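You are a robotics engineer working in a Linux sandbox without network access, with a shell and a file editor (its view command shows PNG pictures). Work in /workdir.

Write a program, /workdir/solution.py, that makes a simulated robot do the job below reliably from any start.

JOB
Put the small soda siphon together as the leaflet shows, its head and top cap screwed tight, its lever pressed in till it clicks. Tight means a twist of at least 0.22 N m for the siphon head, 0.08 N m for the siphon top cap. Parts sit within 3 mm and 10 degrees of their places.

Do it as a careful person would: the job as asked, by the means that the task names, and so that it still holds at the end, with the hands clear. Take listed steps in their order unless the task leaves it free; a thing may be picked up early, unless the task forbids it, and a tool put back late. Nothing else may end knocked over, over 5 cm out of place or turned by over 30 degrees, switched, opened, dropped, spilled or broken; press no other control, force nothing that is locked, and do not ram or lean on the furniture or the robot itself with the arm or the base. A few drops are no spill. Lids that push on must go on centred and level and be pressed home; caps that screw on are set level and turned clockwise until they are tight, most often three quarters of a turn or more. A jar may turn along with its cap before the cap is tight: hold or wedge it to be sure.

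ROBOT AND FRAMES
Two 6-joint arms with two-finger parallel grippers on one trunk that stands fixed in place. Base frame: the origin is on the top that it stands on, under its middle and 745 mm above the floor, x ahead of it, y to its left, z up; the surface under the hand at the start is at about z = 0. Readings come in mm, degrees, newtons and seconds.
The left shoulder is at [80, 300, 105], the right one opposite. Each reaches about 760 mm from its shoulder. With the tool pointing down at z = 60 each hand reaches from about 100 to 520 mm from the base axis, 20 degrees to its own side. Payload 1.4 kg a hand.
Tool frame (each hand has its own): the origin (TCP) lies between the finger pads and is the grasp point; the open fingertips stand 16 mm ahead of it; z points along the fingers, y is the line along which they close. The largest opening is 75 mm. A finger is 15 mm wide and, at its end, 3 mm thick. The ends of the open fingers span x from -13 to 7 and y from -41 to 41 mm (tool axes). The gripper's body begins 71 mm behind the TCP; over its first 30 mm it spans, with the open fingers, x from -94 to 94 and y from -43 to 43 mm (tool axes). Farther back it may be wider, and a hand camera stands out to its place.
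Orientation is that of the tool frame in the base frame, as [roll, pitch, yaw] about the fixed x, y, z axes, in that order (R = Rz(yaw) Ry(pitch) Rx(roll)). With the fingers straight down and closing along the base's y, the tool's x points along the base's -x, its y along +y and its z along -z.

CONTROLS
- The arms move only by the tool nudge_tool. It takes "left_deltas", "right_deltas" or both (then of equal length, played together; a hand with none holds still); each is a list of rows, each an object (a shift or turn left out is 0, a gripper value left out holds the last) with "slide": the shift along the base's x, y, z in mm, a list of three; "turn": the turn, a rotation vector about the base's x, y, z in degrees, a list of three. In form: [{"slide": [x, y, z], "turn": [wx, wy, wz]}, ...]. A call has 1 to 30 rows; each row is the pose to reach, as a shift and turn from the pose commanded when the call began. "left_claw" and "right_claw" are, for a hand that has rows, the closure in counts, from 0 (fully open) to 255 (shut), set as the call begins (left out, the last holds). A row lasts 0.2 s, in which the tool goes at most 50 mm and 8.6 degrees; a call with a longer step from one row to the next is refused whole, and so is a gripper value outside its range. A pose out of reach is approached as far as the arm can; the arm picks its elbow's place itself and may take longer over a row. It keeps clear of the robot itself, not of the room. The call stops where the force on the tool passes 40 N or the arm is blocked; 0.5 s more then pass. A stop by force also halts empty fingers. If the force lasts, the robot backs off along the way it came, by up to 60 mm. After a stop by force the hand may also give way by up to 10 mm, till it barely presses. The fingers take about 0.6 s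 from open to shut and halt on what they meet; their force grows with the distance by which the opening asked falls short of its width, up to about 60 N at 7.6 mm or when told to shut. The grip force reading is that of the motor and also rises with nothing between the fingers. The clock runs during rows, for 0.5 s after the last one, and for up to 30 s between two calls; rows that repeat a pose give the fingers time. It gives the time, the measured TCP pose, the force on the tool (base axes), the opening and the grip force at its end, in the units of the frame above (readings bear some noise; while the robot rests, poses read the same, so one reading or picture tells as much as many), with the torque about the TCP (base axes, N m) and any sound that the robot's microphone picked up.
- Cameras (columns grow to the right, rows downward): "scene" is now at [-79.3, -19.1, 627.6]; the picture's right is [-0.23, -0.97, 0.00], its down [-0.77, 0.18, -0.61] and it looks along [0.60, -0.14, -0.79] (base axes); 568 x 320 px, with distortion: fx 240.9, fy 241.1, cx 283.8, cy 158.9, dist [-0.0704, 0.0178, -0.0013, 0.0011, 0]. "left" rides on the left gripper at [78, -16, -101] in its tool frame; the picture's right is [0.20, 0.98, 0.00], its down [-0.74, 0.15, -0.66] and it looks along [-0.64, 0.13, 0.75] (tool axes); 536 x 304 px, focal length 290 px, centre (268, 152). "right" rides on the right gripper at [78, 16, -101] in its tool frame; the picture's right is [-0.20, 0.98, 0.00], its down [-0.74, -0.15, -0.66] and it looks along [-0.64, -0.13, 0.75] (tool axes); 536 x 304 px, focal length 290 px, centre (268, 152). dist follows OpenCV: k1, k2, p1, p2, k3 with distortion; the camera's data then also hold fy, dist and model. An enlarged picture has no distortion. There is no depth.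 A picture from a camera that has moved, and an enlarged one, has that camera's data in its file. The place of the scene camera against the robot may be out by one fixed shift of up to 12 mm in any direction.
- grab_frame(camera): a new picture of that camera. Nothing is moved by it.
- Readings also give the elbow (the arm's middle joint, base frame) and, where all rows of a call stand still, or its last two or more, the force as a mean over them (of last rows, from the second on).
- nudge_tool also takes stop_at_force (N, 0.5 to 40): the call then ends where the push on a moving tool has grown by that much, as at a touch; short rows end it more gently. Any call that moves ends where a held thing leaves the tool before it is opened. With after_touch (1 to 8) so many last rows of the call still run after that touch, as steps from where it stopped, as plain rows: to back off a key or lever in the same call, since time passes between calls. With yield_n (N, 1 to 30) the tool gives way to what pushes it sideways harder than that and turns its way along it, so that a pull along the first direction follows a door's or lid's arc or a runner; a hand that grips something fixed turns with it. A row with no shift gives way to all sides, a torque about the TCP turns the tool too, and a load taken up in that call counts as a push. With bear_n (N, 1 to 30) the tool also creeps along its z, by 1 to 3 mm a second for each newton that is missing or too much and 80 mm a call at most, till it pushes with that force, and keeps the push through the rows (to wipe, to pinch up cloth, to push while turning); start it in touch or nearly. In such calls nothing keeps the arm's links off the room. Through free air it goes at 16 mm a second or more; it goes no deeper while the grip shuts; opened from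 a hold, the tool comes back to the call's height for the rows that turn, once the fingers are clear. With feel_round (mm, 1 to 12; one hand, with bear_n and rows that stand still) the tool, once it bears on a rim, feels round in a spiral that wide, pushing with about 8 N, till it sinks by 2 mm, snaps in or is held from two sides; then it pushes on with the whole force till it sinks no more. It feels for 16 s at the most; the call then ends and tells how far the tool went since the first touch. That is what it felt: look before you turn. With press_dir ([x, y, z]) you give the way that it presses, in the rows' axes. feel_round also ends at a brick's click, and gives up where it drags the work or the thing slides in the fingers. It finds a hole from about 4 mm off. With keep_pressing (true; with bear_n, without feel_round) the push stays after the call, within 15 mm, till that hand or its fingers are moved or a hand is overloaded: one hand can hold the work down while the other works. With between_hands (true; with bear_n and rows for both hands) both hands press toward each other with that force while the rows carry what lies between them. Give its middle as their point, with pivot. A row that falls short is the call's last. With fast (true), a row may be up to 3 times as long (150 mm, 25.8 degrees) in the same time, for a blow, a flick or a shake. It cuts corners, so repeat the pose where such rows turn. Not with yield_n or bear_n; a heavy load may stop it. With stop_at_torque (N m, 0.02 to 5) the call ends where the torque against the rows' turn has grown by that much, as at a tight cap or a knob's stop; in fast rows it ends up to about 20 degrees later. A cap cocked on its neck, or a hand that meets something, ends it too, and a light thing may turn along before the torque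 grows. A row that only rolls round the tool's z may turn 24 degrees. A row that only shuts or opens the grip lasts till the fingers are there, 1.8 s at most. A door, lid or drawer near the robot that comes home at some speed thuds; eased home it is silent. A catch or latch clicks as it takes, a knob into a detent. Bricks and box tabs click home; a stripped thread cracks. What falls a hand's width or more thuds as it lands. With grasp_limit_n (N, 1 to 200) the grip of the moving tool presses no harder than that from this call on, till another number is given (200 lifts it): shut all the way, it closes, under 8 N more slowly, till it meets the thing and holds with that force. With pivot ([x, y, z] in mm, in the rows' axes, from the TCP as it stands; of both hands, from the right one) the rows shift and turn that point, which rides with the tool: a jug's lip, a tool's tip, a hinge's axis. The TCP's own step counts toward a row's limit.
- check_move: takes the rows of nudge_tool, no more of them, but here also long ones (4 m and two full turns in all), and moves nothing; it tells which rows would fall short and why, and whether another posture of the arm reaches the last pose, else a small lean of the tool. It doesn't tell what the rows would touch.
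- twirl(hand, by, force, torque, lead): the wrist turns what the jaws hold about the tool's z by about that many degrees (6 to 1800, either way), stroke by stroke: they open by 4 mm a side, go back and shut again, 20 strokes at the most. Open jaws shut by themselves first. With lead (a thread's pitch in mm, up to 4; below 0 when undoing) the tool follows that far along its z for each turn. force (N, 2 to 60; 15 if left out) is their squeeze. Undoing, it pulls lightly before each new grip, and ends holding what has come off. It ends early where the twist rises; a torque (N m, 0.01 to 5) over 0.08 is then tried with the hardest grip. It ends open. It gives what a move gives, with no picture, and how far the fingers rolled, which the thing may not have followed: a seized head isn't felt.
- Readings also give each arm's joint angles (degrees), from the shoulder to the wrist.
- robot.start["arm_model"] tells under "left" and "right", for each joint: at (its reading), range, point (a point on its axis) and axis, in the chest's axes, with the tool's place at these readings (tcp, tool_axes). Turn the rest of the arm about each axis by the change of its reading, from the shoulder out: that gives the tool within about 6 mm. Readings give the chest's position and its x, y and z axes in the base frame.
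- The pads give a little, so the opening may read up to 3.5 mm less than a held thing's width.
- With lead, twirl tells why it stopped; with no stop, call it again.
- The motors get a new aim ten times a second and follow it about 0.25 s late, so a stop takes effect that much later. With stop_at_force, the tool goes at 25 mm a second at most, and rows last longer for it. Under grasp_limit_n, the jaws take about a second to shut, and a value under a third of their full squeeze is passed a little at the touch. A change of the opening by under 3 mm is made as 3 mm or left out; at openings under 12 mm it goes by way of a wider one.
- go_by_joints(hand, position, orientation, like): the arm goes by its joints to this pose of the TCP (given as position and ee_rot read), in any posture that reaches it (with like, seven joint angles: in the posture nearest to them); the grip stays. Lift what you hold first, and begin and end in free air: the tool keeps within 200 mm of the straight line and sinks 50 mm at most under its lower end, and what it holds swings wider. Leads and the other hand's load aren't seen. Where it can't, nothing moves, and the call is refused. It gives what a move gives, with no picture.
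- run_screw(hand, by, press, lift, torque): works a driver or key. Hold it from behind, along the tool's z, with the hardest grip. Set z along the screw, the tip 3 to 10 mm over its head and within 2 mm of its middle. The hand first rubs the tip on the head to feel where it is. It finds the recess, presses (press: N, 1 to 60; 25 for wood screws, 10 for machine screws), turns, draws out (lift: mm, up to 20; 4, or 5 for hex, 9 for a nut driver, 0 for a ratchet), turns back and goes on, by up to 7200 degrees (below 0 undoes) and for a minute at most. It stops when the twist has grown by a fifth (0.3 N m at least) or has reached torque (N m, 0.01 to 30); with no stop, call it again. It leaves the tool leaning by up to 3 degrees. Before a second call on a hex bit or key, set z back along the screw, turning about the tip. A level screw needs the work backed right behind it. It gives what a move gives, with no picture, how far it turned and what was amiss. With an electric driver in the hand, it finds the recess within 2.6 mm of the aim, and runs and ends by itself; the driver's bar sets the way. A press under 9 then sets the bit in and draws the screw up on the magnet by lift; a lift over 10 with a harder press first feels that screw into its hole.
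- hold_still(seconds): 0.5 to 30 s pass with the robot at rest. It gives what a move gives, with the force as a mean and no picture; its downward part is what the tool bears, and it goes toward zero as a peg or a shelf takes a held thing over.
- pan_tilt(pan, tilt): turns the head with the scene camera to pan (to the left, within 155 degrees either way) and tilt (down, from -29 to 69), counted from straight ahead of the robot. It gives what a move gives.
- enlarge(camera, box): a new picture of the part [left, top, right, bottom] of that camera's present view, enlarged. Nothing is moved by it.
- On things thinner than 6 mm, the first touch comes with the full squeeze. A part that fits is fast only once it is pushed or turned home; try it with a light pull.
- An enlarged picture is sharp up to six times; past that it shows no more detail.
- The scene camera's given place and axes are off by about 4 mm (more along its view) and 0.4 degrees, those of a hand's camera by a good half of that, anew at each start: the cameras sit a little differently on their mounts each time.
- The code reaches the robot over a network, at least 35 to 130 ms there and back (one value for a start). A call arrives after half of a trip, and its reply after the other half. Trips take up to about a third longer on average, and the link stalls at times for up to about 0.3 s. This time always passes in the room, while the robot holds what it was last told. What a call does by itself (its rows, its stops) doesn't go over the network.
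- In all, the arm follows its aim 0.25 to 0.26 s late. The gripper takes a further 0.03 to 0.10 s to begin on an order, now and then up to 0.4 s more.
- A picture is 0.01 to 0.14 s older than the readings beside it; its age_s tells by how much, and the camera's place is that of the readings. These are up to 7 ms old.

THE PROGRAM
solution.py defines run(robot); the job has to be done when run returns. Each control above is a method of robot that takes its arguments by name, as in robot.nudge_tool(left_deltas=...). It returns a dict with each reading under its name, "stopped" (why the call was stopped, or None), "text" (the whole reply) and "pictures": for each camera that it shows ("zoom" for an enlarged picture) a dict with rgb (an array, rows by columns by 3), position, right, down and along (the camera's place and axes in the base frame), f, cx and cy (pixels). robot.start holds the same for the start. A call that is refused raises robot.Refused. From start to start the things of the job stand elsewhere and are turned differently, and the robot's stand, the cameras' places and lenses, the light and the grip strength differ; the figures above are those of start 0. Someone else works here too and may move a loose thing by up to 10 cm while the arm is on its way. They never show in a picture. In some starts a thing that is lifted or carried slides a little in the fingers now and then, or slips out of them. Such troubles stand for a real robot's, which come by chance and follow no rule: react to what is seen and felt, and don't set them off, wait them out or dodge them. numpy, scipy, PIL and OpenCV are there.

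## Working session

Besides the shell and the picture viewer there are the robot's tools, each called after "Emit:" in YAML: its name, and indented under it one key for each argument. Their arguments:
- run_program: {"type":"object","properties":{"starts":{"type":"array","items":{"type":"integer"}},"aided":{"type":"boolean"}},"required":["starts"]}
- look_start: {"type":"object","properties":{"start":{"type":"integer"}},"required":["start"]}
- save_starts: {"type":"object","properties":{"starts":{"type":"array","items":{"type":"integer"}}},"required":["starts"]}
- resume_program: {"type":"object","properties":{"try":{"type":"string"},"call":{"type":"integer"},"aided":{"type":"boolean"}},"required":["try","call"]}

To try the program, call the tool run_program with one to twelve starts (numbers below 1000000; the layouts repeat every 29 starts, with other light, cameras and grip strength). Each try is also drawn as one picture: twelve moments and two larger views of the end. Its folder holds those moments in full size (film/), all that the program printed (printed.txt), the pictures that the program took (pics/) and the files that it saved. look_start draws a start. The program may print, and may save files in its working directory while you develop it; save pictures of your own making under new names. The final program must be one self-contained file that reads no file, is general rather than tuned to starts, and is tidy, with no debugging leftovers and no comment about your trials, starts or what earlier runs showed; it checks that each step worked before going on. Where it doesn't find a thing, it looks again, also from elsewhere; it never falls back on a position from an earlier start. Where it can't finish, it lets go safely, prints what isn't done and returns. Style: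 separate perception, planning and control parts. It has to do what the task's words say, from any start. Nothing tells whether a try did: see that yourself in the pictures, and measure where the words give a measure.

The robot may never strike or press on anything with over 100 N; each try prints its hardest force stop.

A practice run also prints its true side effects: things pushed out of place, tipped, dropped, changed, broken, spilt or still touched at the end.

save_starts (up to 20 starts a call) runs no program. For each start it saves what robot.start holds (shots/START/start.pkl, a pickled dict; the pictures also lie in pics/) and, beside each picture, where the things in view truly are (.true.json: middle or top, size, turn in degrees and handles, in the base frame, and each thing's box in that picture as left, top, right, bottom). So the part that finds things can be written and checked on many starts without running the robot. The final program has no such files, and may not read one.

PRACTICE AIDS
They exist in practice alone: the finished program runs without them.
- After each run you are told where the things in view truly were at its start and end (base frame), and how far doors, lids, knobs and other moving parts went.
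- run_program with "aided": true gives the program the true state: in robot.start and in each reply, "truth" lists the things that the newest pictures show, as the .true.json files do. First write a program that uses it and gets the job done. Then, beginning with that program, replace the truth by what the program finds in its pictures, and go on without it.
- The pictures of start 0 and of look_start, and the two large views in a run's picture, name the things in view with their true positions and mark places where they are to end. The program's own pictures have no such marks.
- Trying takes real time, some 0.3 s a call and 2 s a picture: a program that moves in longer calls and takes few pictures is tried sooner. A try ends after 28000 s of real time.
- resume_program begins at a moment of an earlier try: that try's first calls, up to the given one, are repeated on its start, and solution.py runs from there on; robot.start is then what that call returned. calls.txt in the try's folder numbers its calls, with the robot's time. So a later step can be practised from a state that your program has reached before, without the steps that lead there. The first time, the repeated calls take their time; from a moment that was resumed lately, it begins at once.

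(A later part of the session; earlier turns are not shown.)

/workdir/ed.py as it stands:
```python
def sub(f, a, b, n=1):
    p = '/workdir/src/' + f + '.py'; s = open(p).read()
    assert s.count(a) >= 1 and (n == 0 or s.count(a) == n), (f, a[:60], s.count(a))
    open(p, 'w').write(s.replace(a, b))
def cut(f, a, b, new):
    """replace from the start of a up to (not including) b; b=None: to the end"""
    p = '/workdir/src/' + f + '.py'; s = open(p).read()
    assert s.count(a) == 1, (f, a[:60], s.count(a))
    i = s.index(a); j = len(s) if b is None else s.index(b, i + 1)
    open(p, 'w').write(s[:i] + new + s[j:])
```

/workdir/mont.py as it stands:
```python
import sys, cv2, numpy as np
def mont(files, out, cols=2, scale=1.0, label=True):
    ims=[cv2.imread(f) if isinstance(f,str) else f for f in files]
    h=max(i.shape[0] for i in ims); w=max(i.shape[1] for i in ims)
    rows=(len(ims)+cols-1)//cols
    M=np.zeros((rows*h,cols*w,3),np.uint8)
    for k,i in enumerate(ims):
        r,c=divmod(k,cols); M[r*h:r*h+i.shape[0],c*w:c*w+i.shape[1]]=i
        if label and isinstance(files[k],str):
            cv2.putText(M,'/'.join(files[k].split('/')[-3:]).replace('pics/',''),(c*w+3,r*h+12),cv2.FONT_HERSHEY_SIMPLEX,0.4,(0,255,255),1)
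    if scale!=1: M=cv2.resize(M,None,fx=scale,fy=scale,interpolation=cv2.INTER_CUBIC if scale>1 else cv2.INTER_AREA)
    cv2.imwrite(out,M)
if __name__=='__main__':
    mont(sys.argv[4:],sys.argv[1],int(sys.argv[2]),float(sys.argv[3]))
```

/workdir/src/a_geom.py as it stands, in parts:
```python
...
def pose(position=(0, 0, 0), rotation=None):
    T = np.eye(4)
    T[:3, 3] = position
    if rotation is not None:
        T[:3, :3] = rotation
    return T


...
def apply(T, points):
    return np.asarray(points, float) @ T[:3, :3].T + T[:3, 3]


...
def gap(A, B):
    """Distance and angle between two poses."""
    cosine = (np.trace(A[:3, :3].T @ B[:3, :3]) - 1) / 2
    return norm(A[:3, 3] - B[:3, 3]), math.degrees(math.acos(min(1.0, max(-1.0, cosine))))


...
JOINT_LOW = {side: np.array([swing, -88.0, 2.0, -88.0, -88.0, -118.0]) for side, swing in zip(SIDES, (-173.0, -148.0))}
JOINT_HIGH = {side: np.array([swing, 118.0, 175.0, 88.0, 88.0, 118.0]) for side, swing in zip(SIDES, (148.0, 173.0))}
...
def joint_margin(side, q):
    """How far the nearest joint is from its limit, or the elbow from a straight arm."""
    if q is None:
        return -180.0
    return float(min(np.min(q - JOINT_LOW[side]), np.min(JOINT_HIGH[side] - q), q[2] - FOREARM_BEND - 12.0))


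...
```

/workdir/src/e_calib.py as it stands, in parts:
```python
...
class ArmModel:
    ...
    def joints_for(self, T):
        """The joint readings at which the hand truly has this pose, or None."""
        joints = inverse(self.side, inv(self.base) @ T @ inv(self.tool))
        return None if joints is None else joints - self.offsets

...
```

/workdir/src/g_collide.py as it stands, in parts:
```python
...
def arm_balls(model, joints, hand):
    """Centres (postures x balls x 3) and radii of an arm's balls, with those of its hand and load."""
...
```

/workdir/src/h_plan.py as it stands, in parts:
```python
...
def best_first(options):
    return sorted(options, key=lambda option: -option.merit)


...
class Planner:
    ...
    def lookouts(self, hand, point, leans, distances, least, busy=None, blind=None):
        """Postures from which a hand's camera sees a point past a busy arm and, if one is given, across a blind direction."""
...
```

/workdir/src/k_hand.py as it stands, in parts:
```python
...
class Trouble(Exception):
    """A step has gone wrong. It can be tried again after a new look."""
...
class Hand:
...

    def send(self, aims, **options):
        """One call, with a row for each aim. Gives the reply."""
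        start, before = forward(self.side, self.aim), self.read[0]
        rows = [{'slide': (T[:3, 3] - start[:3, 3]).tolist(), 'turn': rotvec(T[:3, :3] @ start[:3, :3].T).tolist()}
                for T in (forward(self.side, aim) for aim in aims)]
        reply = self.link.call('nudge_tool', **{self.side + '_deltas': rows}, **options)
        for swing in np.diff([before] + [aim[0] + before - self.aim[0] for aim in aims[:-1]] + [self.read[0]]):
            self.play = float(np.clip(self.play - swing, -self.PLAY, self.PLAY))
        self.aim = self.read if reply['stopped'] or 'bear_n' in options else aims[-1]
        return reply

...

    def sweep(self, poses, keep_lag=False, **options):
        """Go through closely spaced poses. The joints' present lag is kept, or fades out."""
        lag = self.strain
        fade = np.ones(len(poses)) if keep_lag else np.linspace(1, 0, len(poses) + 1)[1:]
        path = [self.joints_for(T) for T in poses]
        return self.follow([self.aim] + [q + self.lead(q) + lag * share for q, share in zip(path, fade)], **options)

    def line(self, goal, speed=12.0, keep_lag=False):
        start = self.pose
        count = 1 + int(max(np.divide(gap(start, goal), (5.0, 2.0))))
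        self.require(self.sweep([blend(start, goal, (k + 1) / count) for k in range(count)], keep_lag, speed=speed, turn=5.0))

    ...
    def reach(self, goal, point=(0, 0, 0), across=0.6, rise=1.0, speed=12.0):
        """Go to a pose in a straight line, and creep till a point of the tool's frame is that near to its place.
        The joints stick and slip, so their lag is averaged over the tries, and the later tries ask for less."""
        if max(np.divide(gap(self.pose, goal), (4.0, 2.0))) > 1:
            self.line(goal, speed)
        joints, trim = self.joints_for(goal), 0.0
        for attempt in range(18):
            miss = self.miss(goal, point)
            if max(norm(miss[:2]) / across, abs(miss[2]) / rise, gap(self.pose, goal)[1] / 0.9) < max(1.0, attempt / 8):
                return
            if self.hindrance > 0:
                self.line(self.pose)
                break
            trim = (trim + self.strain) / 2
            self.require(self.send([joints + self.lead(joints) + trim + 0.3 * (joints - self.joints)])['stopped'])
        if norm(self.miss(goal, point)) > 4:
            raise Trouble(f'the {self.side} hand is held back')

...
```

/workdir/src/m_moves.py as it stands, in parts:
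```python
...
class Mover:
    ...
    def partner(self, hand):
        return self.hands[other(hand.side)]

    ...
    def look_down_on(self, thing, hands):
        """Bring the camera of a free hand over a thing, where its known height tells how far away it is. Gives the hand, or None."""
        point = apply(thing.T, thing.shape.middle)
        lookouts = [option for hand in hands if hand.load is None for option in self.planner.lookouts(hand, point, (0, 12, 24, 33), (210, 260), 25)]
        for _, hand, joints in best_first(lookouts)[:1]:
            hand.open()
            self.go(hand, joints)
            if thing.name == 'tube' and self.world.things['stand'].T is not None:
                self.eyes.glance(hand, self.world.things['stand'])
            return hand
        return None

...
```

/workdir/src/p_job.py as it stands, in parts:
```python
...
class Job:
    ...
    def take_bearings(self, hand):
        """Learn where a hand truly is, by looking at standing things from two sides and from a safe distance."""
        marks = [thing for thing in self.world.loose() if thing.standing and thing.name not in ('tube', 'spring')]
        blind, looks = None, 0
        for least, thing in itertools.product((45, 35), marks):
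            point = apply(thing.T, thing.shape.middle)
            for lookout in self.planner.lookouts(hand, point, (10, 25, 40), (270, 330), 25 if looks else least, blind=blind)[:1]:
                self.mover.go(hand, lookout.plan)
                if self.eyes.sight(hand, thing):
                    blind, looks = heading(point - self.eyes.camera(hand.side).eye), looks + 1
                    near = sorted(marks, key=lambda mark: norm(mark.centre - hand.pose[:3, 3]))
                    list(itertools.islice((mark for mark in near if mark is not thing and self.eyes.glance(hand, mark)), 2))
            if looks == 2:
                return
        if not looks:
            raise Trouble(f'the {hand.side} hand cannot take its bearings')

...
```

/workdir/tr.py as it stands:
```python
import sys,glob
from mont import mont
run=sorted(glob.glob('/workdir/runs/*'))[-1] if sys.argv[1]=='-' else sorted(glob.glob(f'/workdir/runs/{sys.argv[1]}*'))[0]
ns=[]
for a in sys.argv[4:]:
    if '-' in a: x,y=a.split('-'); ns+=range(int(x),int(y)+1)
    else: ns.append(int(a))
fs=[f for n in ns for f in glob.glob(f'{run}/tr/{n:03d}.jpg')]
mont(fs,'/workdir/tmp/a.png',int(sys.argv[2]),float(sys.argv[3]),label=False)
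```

```bash
cd /workdir && cat src/a_geom.py | sed -n 95,205p; grep -n "" runs/070_start35/out.txt | sed -n '/# 71 /,/STEP 5/p' | cut -c1-170; cat lg.py
```

```text
def align(a, b):
    """The smallest rotation that takes direction a to direction b."""
    axis = cross(unit(a), unit(b))
    if norm(axis) < 1e-9:
        if np.dot(a, b) > 0:
            return np.eye(3)
        axis = cross(a, EX if abs(unit(a)[0]) < 0.9 else EY)
    return rot(unit(axis) * angle_between(a, b))


def heading(v):
    return math.degrees(math.atan2(v[1], v[0]))


def direction(angle):
    return np.array([math.cos(math.radians(angle)), math.sin(math.radians(angle)), 0.0])


def gap(A, B):
    """Distance and angle between two poses."""
    cosine = (np.trace(A[:3, :3].T @ B[:3, :3]) - 1) / 2
    return norm(A[:3, 3] - B[:3, 3]), math.degrees(math.acos(min(1.0, max(-1.0, cosine))))


def blend(A, B, t):
    turn = rotvec(B[:3, :3] @ A[:3, :3].T)
    return pose(A[:3, 3] + t * (B[:3, 3] - A[:3, 3]), rot(turn * t) @ A[:3, :3])


def hand_rotation(yaw, lean):
    """Fingers that close level and lean from straight down toward the heading yaw."""
    return rot_z(yaw) @ rot_y(180.0 - lean)


# =====================================================================================
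# Kinematics: joints are (swing, shoulder, elbow, wrist pitch, wrist yaw, roll)
# =====================================================================================

ARM_BASE = {'left': np.array([60.0, 300.0, 105.0]), 'right': np.array([60.0, -300.0, 105.0])}
SHOULDER_OUT, UPPER_ARM, WRIST_LINK = 20.0, 264.0, 74.0
FOREARM, FOREARM_BEND = math.hypot(60, 245), math.degrees(math.atan2(60, 245))
WRIST_TO_TCP = np.array([44.0, 0.0, 166.3])
JOINT_LOW = {side: np.array([swing, -88.0, 2.0, -88.0, -88.0, -118.0]) for side, swing in zip(SIDES, (-173.0, -148.0))}
JOINT_HIGH = {side: np.array([swing, 118.0, 175.0, 88.0, 88.0, 118.0]) for side, swing in zip(SIDES, (148.0, 173.0))}
JOINT_SPRING = np.radians([80.0, 80.0, 80.0, 10.0, 10.0, 10.0])
JOINT_FRICTION = np.array([0.3, 0.45, 0.45, 0.05, 0.04, 0.04])


def joint_frames(side, q):
    """Frames at the shoulder, the elbow, the wrist's pitch joint, the wrist's middle and the TCP."""
    swing = rot_z(q[0])
    shoulder = pose(ARM_BASE[side] + swing[:, 0] * SHOULDER_OUT, swing @ rot_y(q[1]))
    elbow = pose(apply(shoulder, (0, 0, UPPER_ARM)), swing @ rot_y(q[1] + q[2]))
    pitch = pose(apply(elbow, (-60, 0, 245)), swing @ rot_y(q[1] + q[2] + q[3]))
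    wrist = pose(apply(pitch, (0, 0, WRIST_LINK)), pitch[:3, :3] @ rot_x(q[4]))
    tool = wrist[:3, :3] @ rot_z(q[5])
    return shoulder, elbow, pitch, wrist, pose(wrist[:3, 3] + tool @ WRIST_TO_TCP, tool)


def forward(side, q):
    return joint_frames(side, q)[-1]


def inverse(side, T):
    """The joint angles that reach a TCP pose, whatever their limits; None where the arm is too short."""
    w = T[:3, 3] - T[:3, :3] @ WRIST_TO_TCP - ARM_BASE[side]
    swing = heading(w)
    R = rot_z(-swing) @ T[:3, :3]
    yaw = math.degrees(math.asin(max(-1.0, min(1.0, -R[1, 2]))))
    pitch = math.degrees(math.atan2(R[0, 2], R[2, 2]))
    pitch += 360.0 if pitch < -60 else 0.0
    roll = math.degrees(math.atan2(R[1, 0], R[1, 1]))
    out = math.hypot(w[0], w[1]) - SHOULDER_OUT - WRIST_LINK * math.sin(math.radians(pitch))
    up = w[2] - WRIST_LINK * math.cos(math.radians(pitch))
    cosine = (out * out + up * up - UPPER_ARM ** 2 - FOREARM ** 2) / (2 * UPPER_ARM * FOREARM)
    if abs(cosine) > 1:
        return None
    bend = math.acos(cosine)
    shoulder = math.degrees(math.atan2(out, up) - math.atan2(FOREARM * math.sin(bend), UPPER_ARM + FOREARM * cosine))
    elbow = math.degrees(bend) + FOREARM_BEND
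    return np.array([swing, shoulder, elbow, pitch - shoulder - elbow, yaw, roll])


def levers(side, q, point):
    """Each joint's torque (N m) for a unit force (N) at a point of the tool's frame and for a unit torque, along x, y and z."""
    shoulder, elbow, pitch, wrist, tool = joint_frames(side, q)
    axes = np.array([EZ, shoulder[:3, 1], elbow[:3, 1], pitch[:3, 1], wrist[:3, 0], wrist[:3, 2]])
    centres = np.array([ARM_BASE[side]] + [F[:3, 3] for F in (shoulder, elbow, pitch, wrist, wrist)])
    return np.c_[np.cross(axes, apply(tool, point) - centres) / 1000, axes]


def joint_margin(side, q):
    """How far the nearest joint is from its limit, or the elbow from a straight arm."""
    if q is None:
        return -180.0
    return float(min(np.min(q - JOINT_LOW[side]), np.min(JOINT_HIGH[side] - q), q[2] - FOREARM_BEND - 12.0))


def outreach(side, q):
    """How far the TCP is from the axis about which the arm swings."""
    return norm((forward(side, q)[:3, 3] - ARM_BASE[side])[:2])


def read_joints(side, reply):
    j = reply[side + '_joint angles']
    s = -1.0 if side == 'left' else 1.0
    return np.array([s * j[0], j[1], j[3], j[4], s * (j[5] - 90.0), s * j[6]])


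def read_pose(side, reply):
    return pose(reply[side + '_position'], Rotation.from_euler('xyz', reply[side + '_ee_rot'], degrees=True).as_matrix())
128:  # 71 inspect head 0.79 n311 [277.17 102.96 216.84] axis [-0.1  -0.08]
129:   in hand change [ 1.58 -0.07 -0.06] [-0.05 -0.03  0.16]
130:Trouble: the bottle is not where it was
131:  # 72 inspect head 0.79 n311 [277.18 103.48 215.42] axis [ 0.11 -0.3 ]
132:   in hand change [-0.02  0.    0.  ] [0.   0.01 0.02]
133:  gone ['bottle']
134:  # 73 examine bottle c0.60 0.58 n211 [275.25  99.93  -0.04] axis [0.11 0.38]
135:Trouble: there is no free path for the right arm
136:  # 74 inspect head 0.78 n311 [276.87 103.33 215.02] axis [ 0.15 -0.42]
137:   in hand change [0.03 0.01 0.02] [-0.    0.02  0.02]
138:  gone []
139:  gone []
140:  # 75 inspect head 0.78 n310 [273.85 100.1  214.18] axis [ 0.24 -0.28]
141:   in hand change [-0.03  0.    0.08] [ 0.02 -0.03 -0.03]
142:  # 76 sight bottle 0.75 n198 [278.77 102.84   0.46] axis [0.22 0.23]
143:  hover 0 [ -0.94  -0.01 209.06]
144:  # 77 siphon right 0.68 n363 [279.67 102.97   0.29] axis [0.02 0.04]
145:  # 78 single 0.90 n126 [282.29 107.14 209.67] axis [ 0.29 -0.03]
146:  # 79 siphon right 0.70 n352 [279.99 101.51  -0.71] axis [0.03 0.29]
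147:  # 80 single 0.91 n135 [282.55 107.23 209.66] axis [ 0.28 -0.08]
148:  # 81 siphon right 0.73 n337 [279.6  102.31  -0.76] axis [0.12 0.14]
149:  # 82 single 0.90 n133 [282.64 106.63 209.67] axis [ 0.26 -0.09]
150:  # 83 siphon right 0.65 n339 [278.78 102.48   1.49] axis [0.21 0.11]
151:  # 84 single 0.92 n118 [282.2  107.29 209.46] axis [ 0.38 -0.29]
152:Trouble: the head cannot be seen over the siphon
153:  # 85 inspect head 0.77 n310 [279.18 104.78 211.38] axis [ 0.36 -0.57]
154:   in hand change [ 0.05 -0.05  0.18] [-0.03 -0.    0.02]
155:  gone []
156:  gone []
157:  # 86 inspect head 0.77 n287 [278.62 105.3  213.07] axis [-0.27 -2.07]
158:   in hand change [2.3  1.73 0.66] [ 2.58  0.03 -0.79]
159:  # 87 sight bottle 0.78 n197 [280.4  103.24   0.86] axis [-0.1   0.04]
160:  hover 0 [ -0.05   0.96 209.53]
161:  # 88 siphon right 0.70 n347 [277.84 102.2   -0.33] axis [0.3  0.27]
162:  # 89 single 0.91 n118 [279.1  104.21 210.14] axis [0.24 0.19]
163:  # 90 siphon scene 0.66 n179 [277.54 103.55  -2.5 ] axis [ 0.33 -0.06]
164:  # 91 single 0.77 n240 [278.38 105.21 210.24] axis [0.42 0.57]
165:   compare [-0.98 -0.97  0.43] [-0.73  0.47 -0.06] [0.8  0.77]
166:  foot [ -1.03  -0.   209.96] bias [-0.58 -0.34  0.43]
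167:  hover 0 [ -1.14   0.03 204.63]
168:  # 92 siphon right 0.71 n380 [278.65 102.19  -0.35] axis [0.05 0.25]
169:  # 93 single 0.91 n131 [279.33 104.64 204.61] axis [ 0.18 -0.22]
170:  # 94 siphon scene 0.69 n163 [275.58 102.53  -1.05] axis [0.51 0.3 ]
171:  # 95 single 0.79 n246 [278.48 105.07 205.07] axis [ 0.07 -0.02]
172:   compare [ 0.54 -0.13 -0.17] [ 0.  -0.1  0.1] [0.83 0.76]
173:  foot [ -0.6   -0.1  204.45] bias [-0.13 -0.47  0.25]
174:  hover 0 [ -0.18  -0.05 204.37]
175:descend 196 foot [  0.2   -0.02 196.28] t320.1 left p [277.41 112.31 246.05] lag [-0.04  0.27  1.03] E [ 0.48 -0.56  0.93 -0.06] F [ 0.  -0.5  1.3] M [0.04 0.07 0.02]
176:descend 194 foot [  0.33   0.12 194.66] t321.0 left p [277.6  112.39 244.44] lag [-0.25 -0.13  1.44] E [-0.03  0.79  1.37 -0.1 ] F [-1.  -0.5  0.6] M [ 0.04  0.05 -0.
177:  hover 0 [  0.05  -0.06 193.18]
178:  # 96 siphon right 0.67 n344 [278.16 101.9   -0.64] axis [0.2  0.61]
179:  # 97 single 0.91 n144 [280.73 103.32 193.66] axis [-0.09 -0.54]
180:  # 98 siphon scene 0.76 n112 [274.88 102.46  -1.13] axis [0.7  0.32]
181:  # 99 single 0.77 n243 [279.98 104.7  193.8 ] axis [-0.31 -0.06]
182:   compare [ 0.47 -0.51  0.03] [-0.01  0.16 -0.  ] [0.75 0.77]
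183:  foot [  0.52  -0.57 193.21] bias [ 0.47 -0.97  0.29]
184:  hover 0 [  0.05   0.1  193.43]
185:descend 185 foot [  0.05   0.35 184.63] t329.1 left p [276.73 113.16 234.36] lag [-0.33  0.25  0.54] E [ 1.41  0.09  1.2  -0.3 ] F [-0.2 -0.9  0.7] M [0.02 0.04 0.01]
186:descend 181 foot [ -0.39   0.31 181.35] t330.1 left p [276.18 113.17 231.07] lag [-0.93  0.17  1.24] E [ 2.32 -0.1   1.17 -0.42] F [-1.5 -0.9  2.1] M [-0.03  0.15 -0.
187:  # 100 siphon right 0.91 n38 [279.58 104.11  -0.08] axis [ 0.01 -0.11]
188:  # 101 siphon left 0.79 n71 [280.92 104.68  -0.12] axis [ 0.27 -0.62]
189:  # 102 seated head 0.68 n264 [279.95 105.07 180.95] axis [-0.12 -0.15]
190:seated head (array([ 0.24, -0.23, -0.05]), array([-0.12, -0.15]))
191:===== STEP 5 screw the head tight: call 251 clock 344.5 real 383 cpu 70
# lg.py run t0 t1 : the moves between two clock times
import sys
from lib import *
for e in log(sys.argv[1]):
    if float(sys.argv[2])<=e['t']<=float(sys.argv[3]):
        a=e['aims'][-1]
        print(f"{e['t']:.1f} {e['side'][0]} n{len(e['aims'])} p",forward(e['side'],e['q'])[:3,3].round(0),'aim',a.round(0),'q-aim',(e['q']-a).round(1),'F',e['F'].round(0),e['stopped'] or '',e['o'] or '')
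```

```bash
cd /workdir && python3 tr.py 070_start35 4 0.5 71-86
```

```text
(no output)
```

View /workdir/tmp/a.png

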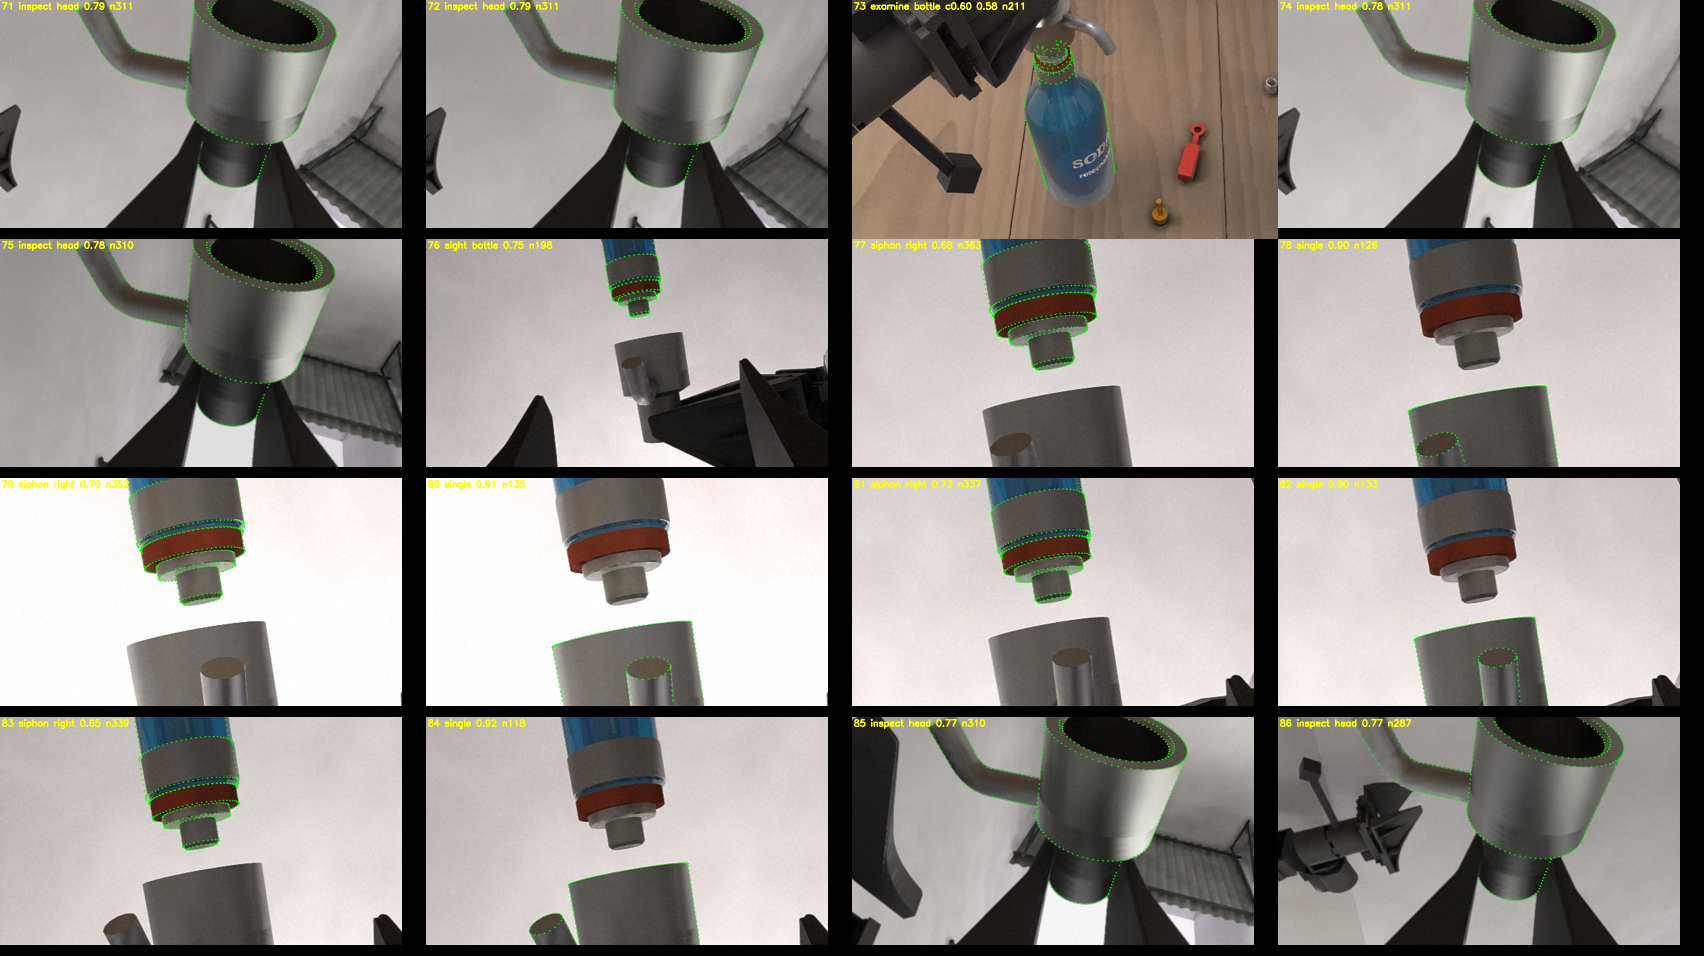

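```bash
cd /workdir && grep -h SOUND runs/070_*/out.txt runs/068_*/out.txt | sed 's/SOUND [0-9]*//' | sort | uniq -c; for d in runs/070_*; do echo $d; grep "^stroke head" $d/out.txt | tail -3 | cut -c1-70; grep "^stroke cap" $d/out.txt | tail -3 | cut -c1-70; grep "^screwed" $d/out.txt; done | head -100; ls runs/070_start36; sed -n 1,60p src/e_calib.py
```

```text
     11    snap
runs/070_start114
stroke head h 173.4 turn 97 [0.14 0.14 0.19 0.09 0.15 0.11 0.24 0.09 0
stroke head h 172.5 turn 31 [0.37 0.25 0.55 0.3 ] w 25.0 [294.49   7.7
stroke head h 172.5 turn 31 [0.45 0.41 0.6  0.34] w 25.0 [294.57   7.7
stroke cap h 224.5 turn 30 [0.27 0.19 0.42 0.21] w 32.9 [293.64   4.87
stroke cap h 224.4 turn 30 [0.24 0.24 0.27 0.22] w 32.8 [293.97   4.87
stroke cap h 224.2 turn 60 [0.19 0.14 0.22 0.2  0.19 0.15 0.24 0.18] w
screwed [294.39   7.87 171.98] -112.21901545398984
screwed [294.25   4.59 224.38] -111.38316415798425
runs/070_start30
stroke head h 172.5 turn 31 [0.47 0.46 0.67 0.28] w 24.9 [363.65  50.3
stroke head h 172.5 turn 31 [0.43 0.49 0.54 0.26] w 24.9 [363.55  50.3
stroke head h 172.5 turn 100 [] w 25.0 [365.14  48.69]
stroke cap h 224.3 turn 30 [0.3  0.28 0.41 0.2 ] w 33.0 [364.59  44.79
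stroke cap h 224.2 turn 30 [0.28 0.29 0.4  0.16] w 33.0 [364.59  44.79
stroke cap h 224.1 turn 30 [0.29 0.28 0.39 0.2 ] w 33.0 [364.59  44.78
screwed [363.54  49.83 172.07] -122.67119678857853
screwed [364.79  44.69 224.45] 86.7712114783167
runs/070_start34
stroke head h 172.5 turn 30 [0.64 0.75 0.69 0.49] w 24.8 [349.28 -58.4
stroke head h 172.5 turn 100 [] w 25.1 [354.69 -61.25]
stroke head h 172.5 turn 90 [] w 25.1 [355.02 -64.83]
stroke cap h 224.6 turn 29 [0.37 0.35 0.48 0.28] w 33.1 [355.98 -68.48
stroke cap h 224.5 turn 29 [0.41 0.45 0.45 0.33] w 33.1 [354.42 -68.58
stroke cap h 224.4 turn 29 [0.4  0.4  0.48 0.33] w 33.1 [354.42 -68.58
screwed [349.96 -59.4  171.68] -126.44778178926701
screwed [354.4  -69.05 224.35] 48.02542955615856
runs/070_start35
stroke head h 172.5 turn 90 [] w 24.2 [282.23  99.7 ]
stroke head h 172.5 turn 90 [] w 24.7 [277.15  99.39]
stroke head h 172.5 turn 60 [] w 24.2 [271.52  98.28]
stroke cap h 224.6 turn 79 [ 0.08  0.09  0.27 -0.11  0.17  0.2   0.22 
stroke cap h 224.3 turn 26 [0.29 0.31 0.37 0.19] w 32.4 [267.37  99.96
stroke cap h 224.2 turn 26 [0.28 0.28 0.33 0.22] w 32.4 [267.37  99.98
screwed [286.08 102.41 173.13] -160.30797682272575
screwed [267.51  99.59 223.88] 14.751148243898141
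runs/070_start36
stroke head h 172.5 turn 30 [0.48 0.44 0.6  0.41] w 25.2 [240.22   0.2
stroke head h 172.5 turn 31 [0.45 0.4  0.55 0.41] w 25.2 [240.1    0.1
stroke head h 172.5 turn 90 [] w 25.2 [239.74   0.11]
stroke cap h 224.2 turn 30 [0.26 0.34 0.35 0.08] w 33.2 [236.43  -4.17
stroke cap h 224.2 turn 30 [0.32 0.29 0.43 0.24] w 33.2 [235.52  -5.78
stroke cap h 224.1 turn 29 [0.37 0.36 0.48 0.28] w 33.2 [235.53  -5.68
screwed [239.11  -0.37 174.05] -143.7208203595771
screwed [234.92  -7.31 224.52] -42.92016993582369
runs/070_start37
stroke head h 172.5 turn 28 [0.57 0.52 0.72 0.46] w 25.1 [291.66  99.1
stroke head h 172.5 turn 28 [0.59 0.6  0.7  0.47] w 24.3 [294.41  98.3
stroke head h 172.5 turn 27 [0.66 0.62 0.84 0.52] w 24.2 [294.73  98.0
stroke cap h 224.5 turn 79 [ 0.05  0.16 -0.05  0.05  0.13  0.13  0.09 
stroke cap h 224.1 turn 54 [0.11 0.18 0.08 0.08 0.22 0.32 0.24 0.11] w
stroke cap h 224.0 turn 78 [0.15 0.23 0.1  0.13 0.17 0.21 0.22 0.09 0.
screwed [295.51  97.28 172.67] -39.38487946729511
screwed [297.51  99.81 224.52] 35.71858992036359
runs/070_start47
stroke head h 172.5 turn 90 [] w 25.1 [397.78  60.33]
stroke head h 172.5 turn 90 [] w 24.6 [397.94  57.1 ]
stroke head h 172.5 turn 9 [] w 24.8 [400.46  53.75]
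stroke cap h 224.5 turn 83 [ 0.03 -0.09  0.1   0.09  0.15  0.14  0.24 
stroke cap h 224.2 turn 28 [0.25 0.25 0.36 0.14] w 33.1 [397.24  54.87
stroke cap h 224.1 turn 28 [0.32 0.36 0.4  0.2 ] w 33.1 [397.24  54.87
screwed [401.29  61.25 172.76] -113.54887389552542
screwed [397.6   54.79 224.11] 52.93343747827589
runs/070_start54
stroke head h 172.5 turn 65 [0.1  0.06 0.16 0.07 0.32 0.32 0.43 0.21] 
stroke head h 172.5 turn 31 [0.41 0.42 0.51 0.31] w 24.8 [318.35  21.2
stroke head h 172.5 turn 31 [0.44 0.44 0.59 0.29] w 24.8 [319.22  21.3
stroke cap h 224.7 turn 30 [0.28 0.35 0.27 0.22] w 33.3 [320.62  21.54
stroke cap h 224.6 turn 59 [0.19 0.27 0.21 0.09 0.27 0.34 0.31 0.17] w
stroke cap h 224.4 turn 30 [0.29 0.32 0.3  0.24] w 33.0 [320.73  21.33
screwed [319.38  22.47 173.12] -126.96139634571786
screwed [320.81  21.49 224.42] 42.28056784363091
runs/070_start57
stroke head h 172.5 turn 100 [] w 25.1 [285.98 -46.35]
stroke head h 172.5 turn 100 [] w 24.8 [283.54 -47.34]
stroke head h 172.5 turn 79 [] w 24.8 [285.67 -49.41]
stroke cap h 225.1 turn 88 [0.06 0.02 0.12 0.04 0.07 0.07 0.09 0.05 0.
stroke cap h 224.7 turn 30 [0.34 0.32 0.37 0.32] w 32.7 [287.71 -48.06
stroke cap h 224.6 turn 30 [0.37 0.35 0.39 0.37] w 32.7 [287.71 -47.95
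screwed [287.57 -46.02 172.35] -138.4651202841736
screwed [288.35 -48.71 224.67] 40.87225507201697
runs/070_start70
stroke head h 172.5 turn 30 [0.29 0.25 0.42 0.2 ] w 24.5 [339.24 -32.8
stroke head h 172.5 turn 94 [] w 24.4 [338.33 -33.31]
stroke head h 172.5 turn 65 [] w 24.8 [336.98 -36.23]
stroke cap h 224.8 turn 84 [ 0.06  0.1   0.11 -0.02  0.11  0.13  0.2  
stroke cap h 224.4 turn 28 [0.32 0.39 0.37 0.21] w 32.9 [339.11 -38.17
stroke cap h 224.3 turn 28 [0.31 0.27 0.34 0.32] w 33.0 [338.58 -38.16
screwed [338.09 -33.56 172.78] -65.64219752846004
screwed [338.36 -38.64 224.48] -29.912965042784474
calls.txt
ck_1.pkl
ck_10.pkl
ck_11.pkl
ck_2.pkl
ck_3.pkl
ck_4.pkl
ck_5.pkl
ck_6.pkl
ck_7.pkl
ck_8.pkl
ck_9.pkl
film
film.png
log.pkl
out.txt
pics
printed.txt
solution.py
tr


# =====================================================================================
# Perception: where the hands truly are, learnt from things that stand on the table
# =====================================================================================

class ArmModel:
    """The errors of an arm's readings: six joint offsets, then a shift and a turn each of its base and of its tool."""

    MEAN = np.array([-0.15, 0.9, -0.2, 0, 0, 0, 0, 0, -3, -0.1, -0.8, -0.1, -0.9, 0.2, -2.5, 0, 0.4, 0])
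    SPREAD = np.array([0.4, 0.5, 0.4, 2.5, 2.5, 2.5, 12, 12, 12, 0.4, 0.3, 0.3, 0.7, 0.7, 0.7, 0.25, 0.25, 0.25])

    def __init__(self, side, values=MEAN):
        self.side = side
        self.set(values.copy())

    def set(self, values):
        self.values, self.offsets = values, values[:6]
        self.base = shifted(turned(np.eye(4), rot(values[9:12]), ARM_BASE[self.side]), values[6:9])
        self.tool = pose(values[12:15], rot(values[15:18]))

    def true_pose(self, joints):
        return self.base @ forward(self.side, joints + self.offsets) @ self.tool

    def joints_for(self, T):
        """The joint readings at which the hand truly has this pose, or None."""
        joints = inverse(self.side, inv(self.base) @ T @ inv(self.tool))
        return None if joints is None else joints - self.offsets

    def predict(self, joints, point, axis):
        """Where a point and a direction of the tool's frame truly are, and how these depend on the errors."""
        shoulder, elbow, pitch, wrist, tool = (self.base @ F for F in joint_frames(self.side, joints + self.offsets))
        T = tool @ self.tool
        foot = ARM_BASE[self.side] + self.values[6:9]
        point, axis = apply(T, point), T[:3, :3] @ axis
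        hinges = [(self.base[:3, 2], foot)] + [(F[:3, 1], F[:3, 3]) for F in (shoulder, elbow, pitch)]
        hinges += [(wrist[:3, 0], wrist[:3, 3]), (wrist[:3, 2], wrist[:3, 3])]
        hinges += [(a, foot) for a in np.eye(3)] + [(a, T[:3, 3]) for a in T[:3, :3].T]
        axes, centres = (np.array(c) for c in zip(*hinges))
        turns = np.c_[np.radians(np.cross(axes, point - centres)), np.cross(axes, axis)[:, :2]]
        shifts = np.c_[np.vstack([np.eye(3), tool[:3, :3].T]), np.zeros((6, 2))]
        return np.r_[point, np.degrees(axis[:2])], np.vstack([turns[:6], shifts[:3], turns[6:9], shifts[3:], turns[9:]]).T


class Calibration:
    """Both arms' errors, fitted to all sightings of landmarks: upright things of known height that have not moved."""

    FLOOR = np.diag(np.array([0.35, 0.35, 0.3, 0.2, 0.2]) ** 2)
    TILT = np.array([[1, 0, 0, 0, 0, 0], [0, 1, 0, 0, 0, 0], [0, 0, 1, 0, 0, 0], [0, 0, 0, 0, 1, 0], [0, 0, 0, -1, 0, 0]], float)
    COLUMNS = {'left': slice(0, 18), 'right': slice(18, 36)}

    def __init__(self):
        self.models = {side: ArmModel(side) for side in SIDES}
        self.landmarks, self.sightings = [], []
        self.covariance = None
        for side in SIDES:
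            usual = pose((400, ARM_BASE[side][1], 110), hand_rotation(0, 0))
            mark = self.new_landmark(usual[:2, 3] + (-1.2, 0), 2.0)
            self.sightings.append((side, inverse(side, usual), np.zeros(3), -EZ, usual[2, 3] - 4, mark, np.diag([0.3, 0.3, 0.3, 0, 0])))
        self.solve(3)
```

```bash
cd /workdir && cat > e1.py <<'EOF'
from ed import *
cut('k_hand', "    def joints_for(self, T):", "    def send(self", '''    def joints_for(self, T, give=1.0):
        """The posture for a pose. A joint that would pass its limit by no more than so many degrees stays there."""
        joints = self.model.joints_for(T)
        if joint_margin(self.side, joints) < -give:
            raise Trouble(f'the {self.side} hand cannot reach its goal')
        return np.clip(joints, JOINT_LOW[self.side] - 1, JOINT_HIGH[self.side] + 1)

''')
sub('k_hand', "def sweep(self, poses, keep_lag=False, **options):", "def sweep(self, poses, keep_lag=False, give=1.0, **options):")
sub('k_hand', "path = [self.joints_for(T) for T in poses]", "path = [self.joints_for(T, give) for T in poses]")
sub('k_hand', '''    def line(self, goal, speed=12.0, keep_lag=False):
        start = self.pose''', '''    def line(self, goal, speed=12.0, keep_lag=False):
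        """Go straight to a pose, or as nearly as the joints' limits allow."""
        start = self.pose''')
sub('k_hand', "for k in range(count)], keep_lag, speed=speed, turn=5.0))", "for k in range(count)], keep_lag, 8.0, speed=speed, turn=5.0))")
sub('k_hand', '''        if max(np.divide(gap(self.pose, goal), (4.0, 2.0))) > 1:
            self.line(goal, speed)
        joints, trim = self.joints_for(goal), 0.0
''', '''        joints, trim = self.joints_for(goal), 0.0
        if max(np.divide(gap(self.pose, goal), (4.0, 2.0))) > 1:
            self.line(goal, speed)
''')
cut('m_moves', "        point = apply(thing.T, thing.shape.middle)\n        lookouts = [option for hand in hands", "        for _, hand, joints in best_first(lookouts)", '''        point, lookouts = apply(thing.T, thing.shape.middle), []
        for hand in (hand for hand in hands if hand.load is None):
            busy = None if self.partner(hand).idle else self.partner(hand).arm_balls()
            lookouts += self.planner.lookouts(hand, point, (0, 12, 24, 33), (210, 260), 25, busy)
''')
EOF
python3 e1.py; grep -n "trace(\|state(\|checkpoint(\|print(\|twists" src/[a-w]_*.py | cut -c1-170
```

```text
src/a_geom.py:115:    cosine = (np.trace(A[:3, :3].T @ B[:3, :3]) - 1) / 2
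src/d_vision.py:275:    print('   spin', [(round(heading(f.T[:3, 0]), 1), round(evidence(f)), round(f.score, 2), round(float(f.covariance[5, 5]) ** 0.5, 2)) for f in fits
src/f_sight.py:28:        trace('mount', view, [(shape, best.T)], best)
src/f_sight.py:118:        trace('sight ' + thing.name, view, [(shape, fit.T)], fit)
src/f_sight.py:151:        trace('inspect ' + thing.name, view, [(thing.shape, fit.T)], fit)
src/f_sight.py:154:            print('   in hand change', rotvec(inv(hand.pose) @ fit.T @ inv(thing.in_hand)), apply(inv(hand.pose) @ fit.T, thing.part.grip) - apply(thin
src/f_sight.py:165:        trace(f'siphon {name}', view, [(siphon, fit.T)], fit)
src/f_sight.py:204:            trace('single', view, [(shape, fit.T)], fit)
src/f_sight.py:214:                    print('   compare', apply(fit.T, spot) - place, rotvec(fit.T[:3, :3] @ guess[:3, :3].T), np.array(scores))
src/f_sight.py:229:                trace('seated ' + thing.name, view, [(shape, fit.T)], fit)
src/f_survey.py:75:        trace(f'examine {thing.name} c{coloured:.2f}', view, [(shape, fit.T)], fit)
src/m_moves.py:126:            print('approach', thing.name, hand.side, len(options), f'merit {merit:.0f} lean {grasp.lean}', hand.model.joints_for(thing.T @ grasp.tool))
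src/m_moves.py:148:            state(hand, 'at grasp')
src/m_moves.py:156:        state(hand, 'lifted')
src/m_moves.py:168:            state(hand, 'bad grip')
src/m_moves.py:192:        state(hand, 'put down')
src/m_moves.py:256:            state(hand, 'holding')
src/n_siphon.py:73:        print('  foot', self.foot, 'bias', self.bias)
src/n_siphon.py:93:        print('  hover', attempt, self.foot)
src/n_siphon.py:100:        state(self.hand, f'descend {height} foot {self.foot}')
src/n_siphon.py:145:            state(self.hand, f'press {force} foot {self.foot}')
src/n_siphon.py:216:        twists = []
src/n_siphon.py:220:            if self.holder: twists.append((self.twist, hand.torque[2], -hand.effort(twisting=True)[3], -self.holder.torque[2]))
src/n_siphon.py:224:        print(f'stroke {part.name} h {self.height:.1f} turn {turn:.0f}', np.array(twists).ravel(), f'w {hand.opening}', bottle.T[:2, 3])
src/p_job.py:26:            checkpoint(self, title)
src/p_job.py:30:                print('Not done: ' + '; '.join(title for title, _ in self.steps))
src/p_job.py:34:        print('The siphon is put together.')
src/p_job.py:44:                print(f'Trouble: {trouble}')
src/p_job.py:128:        print('  gone', [thing.name for thing in gone])
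src/p_job.py:155:        print('site', site, self.planner.site)
src/p_job.py:195:        print('seated', thing.name, None if T is None else (T[:3, 3] - guess[:3, 3], np.degrees(T[:2, 2])))
src/p_job.py:239:        print('lever merits', merits.round())
src/p_job.py:276:        print('screwed', T[:3, 3], heading(T[:3, 0]))
```

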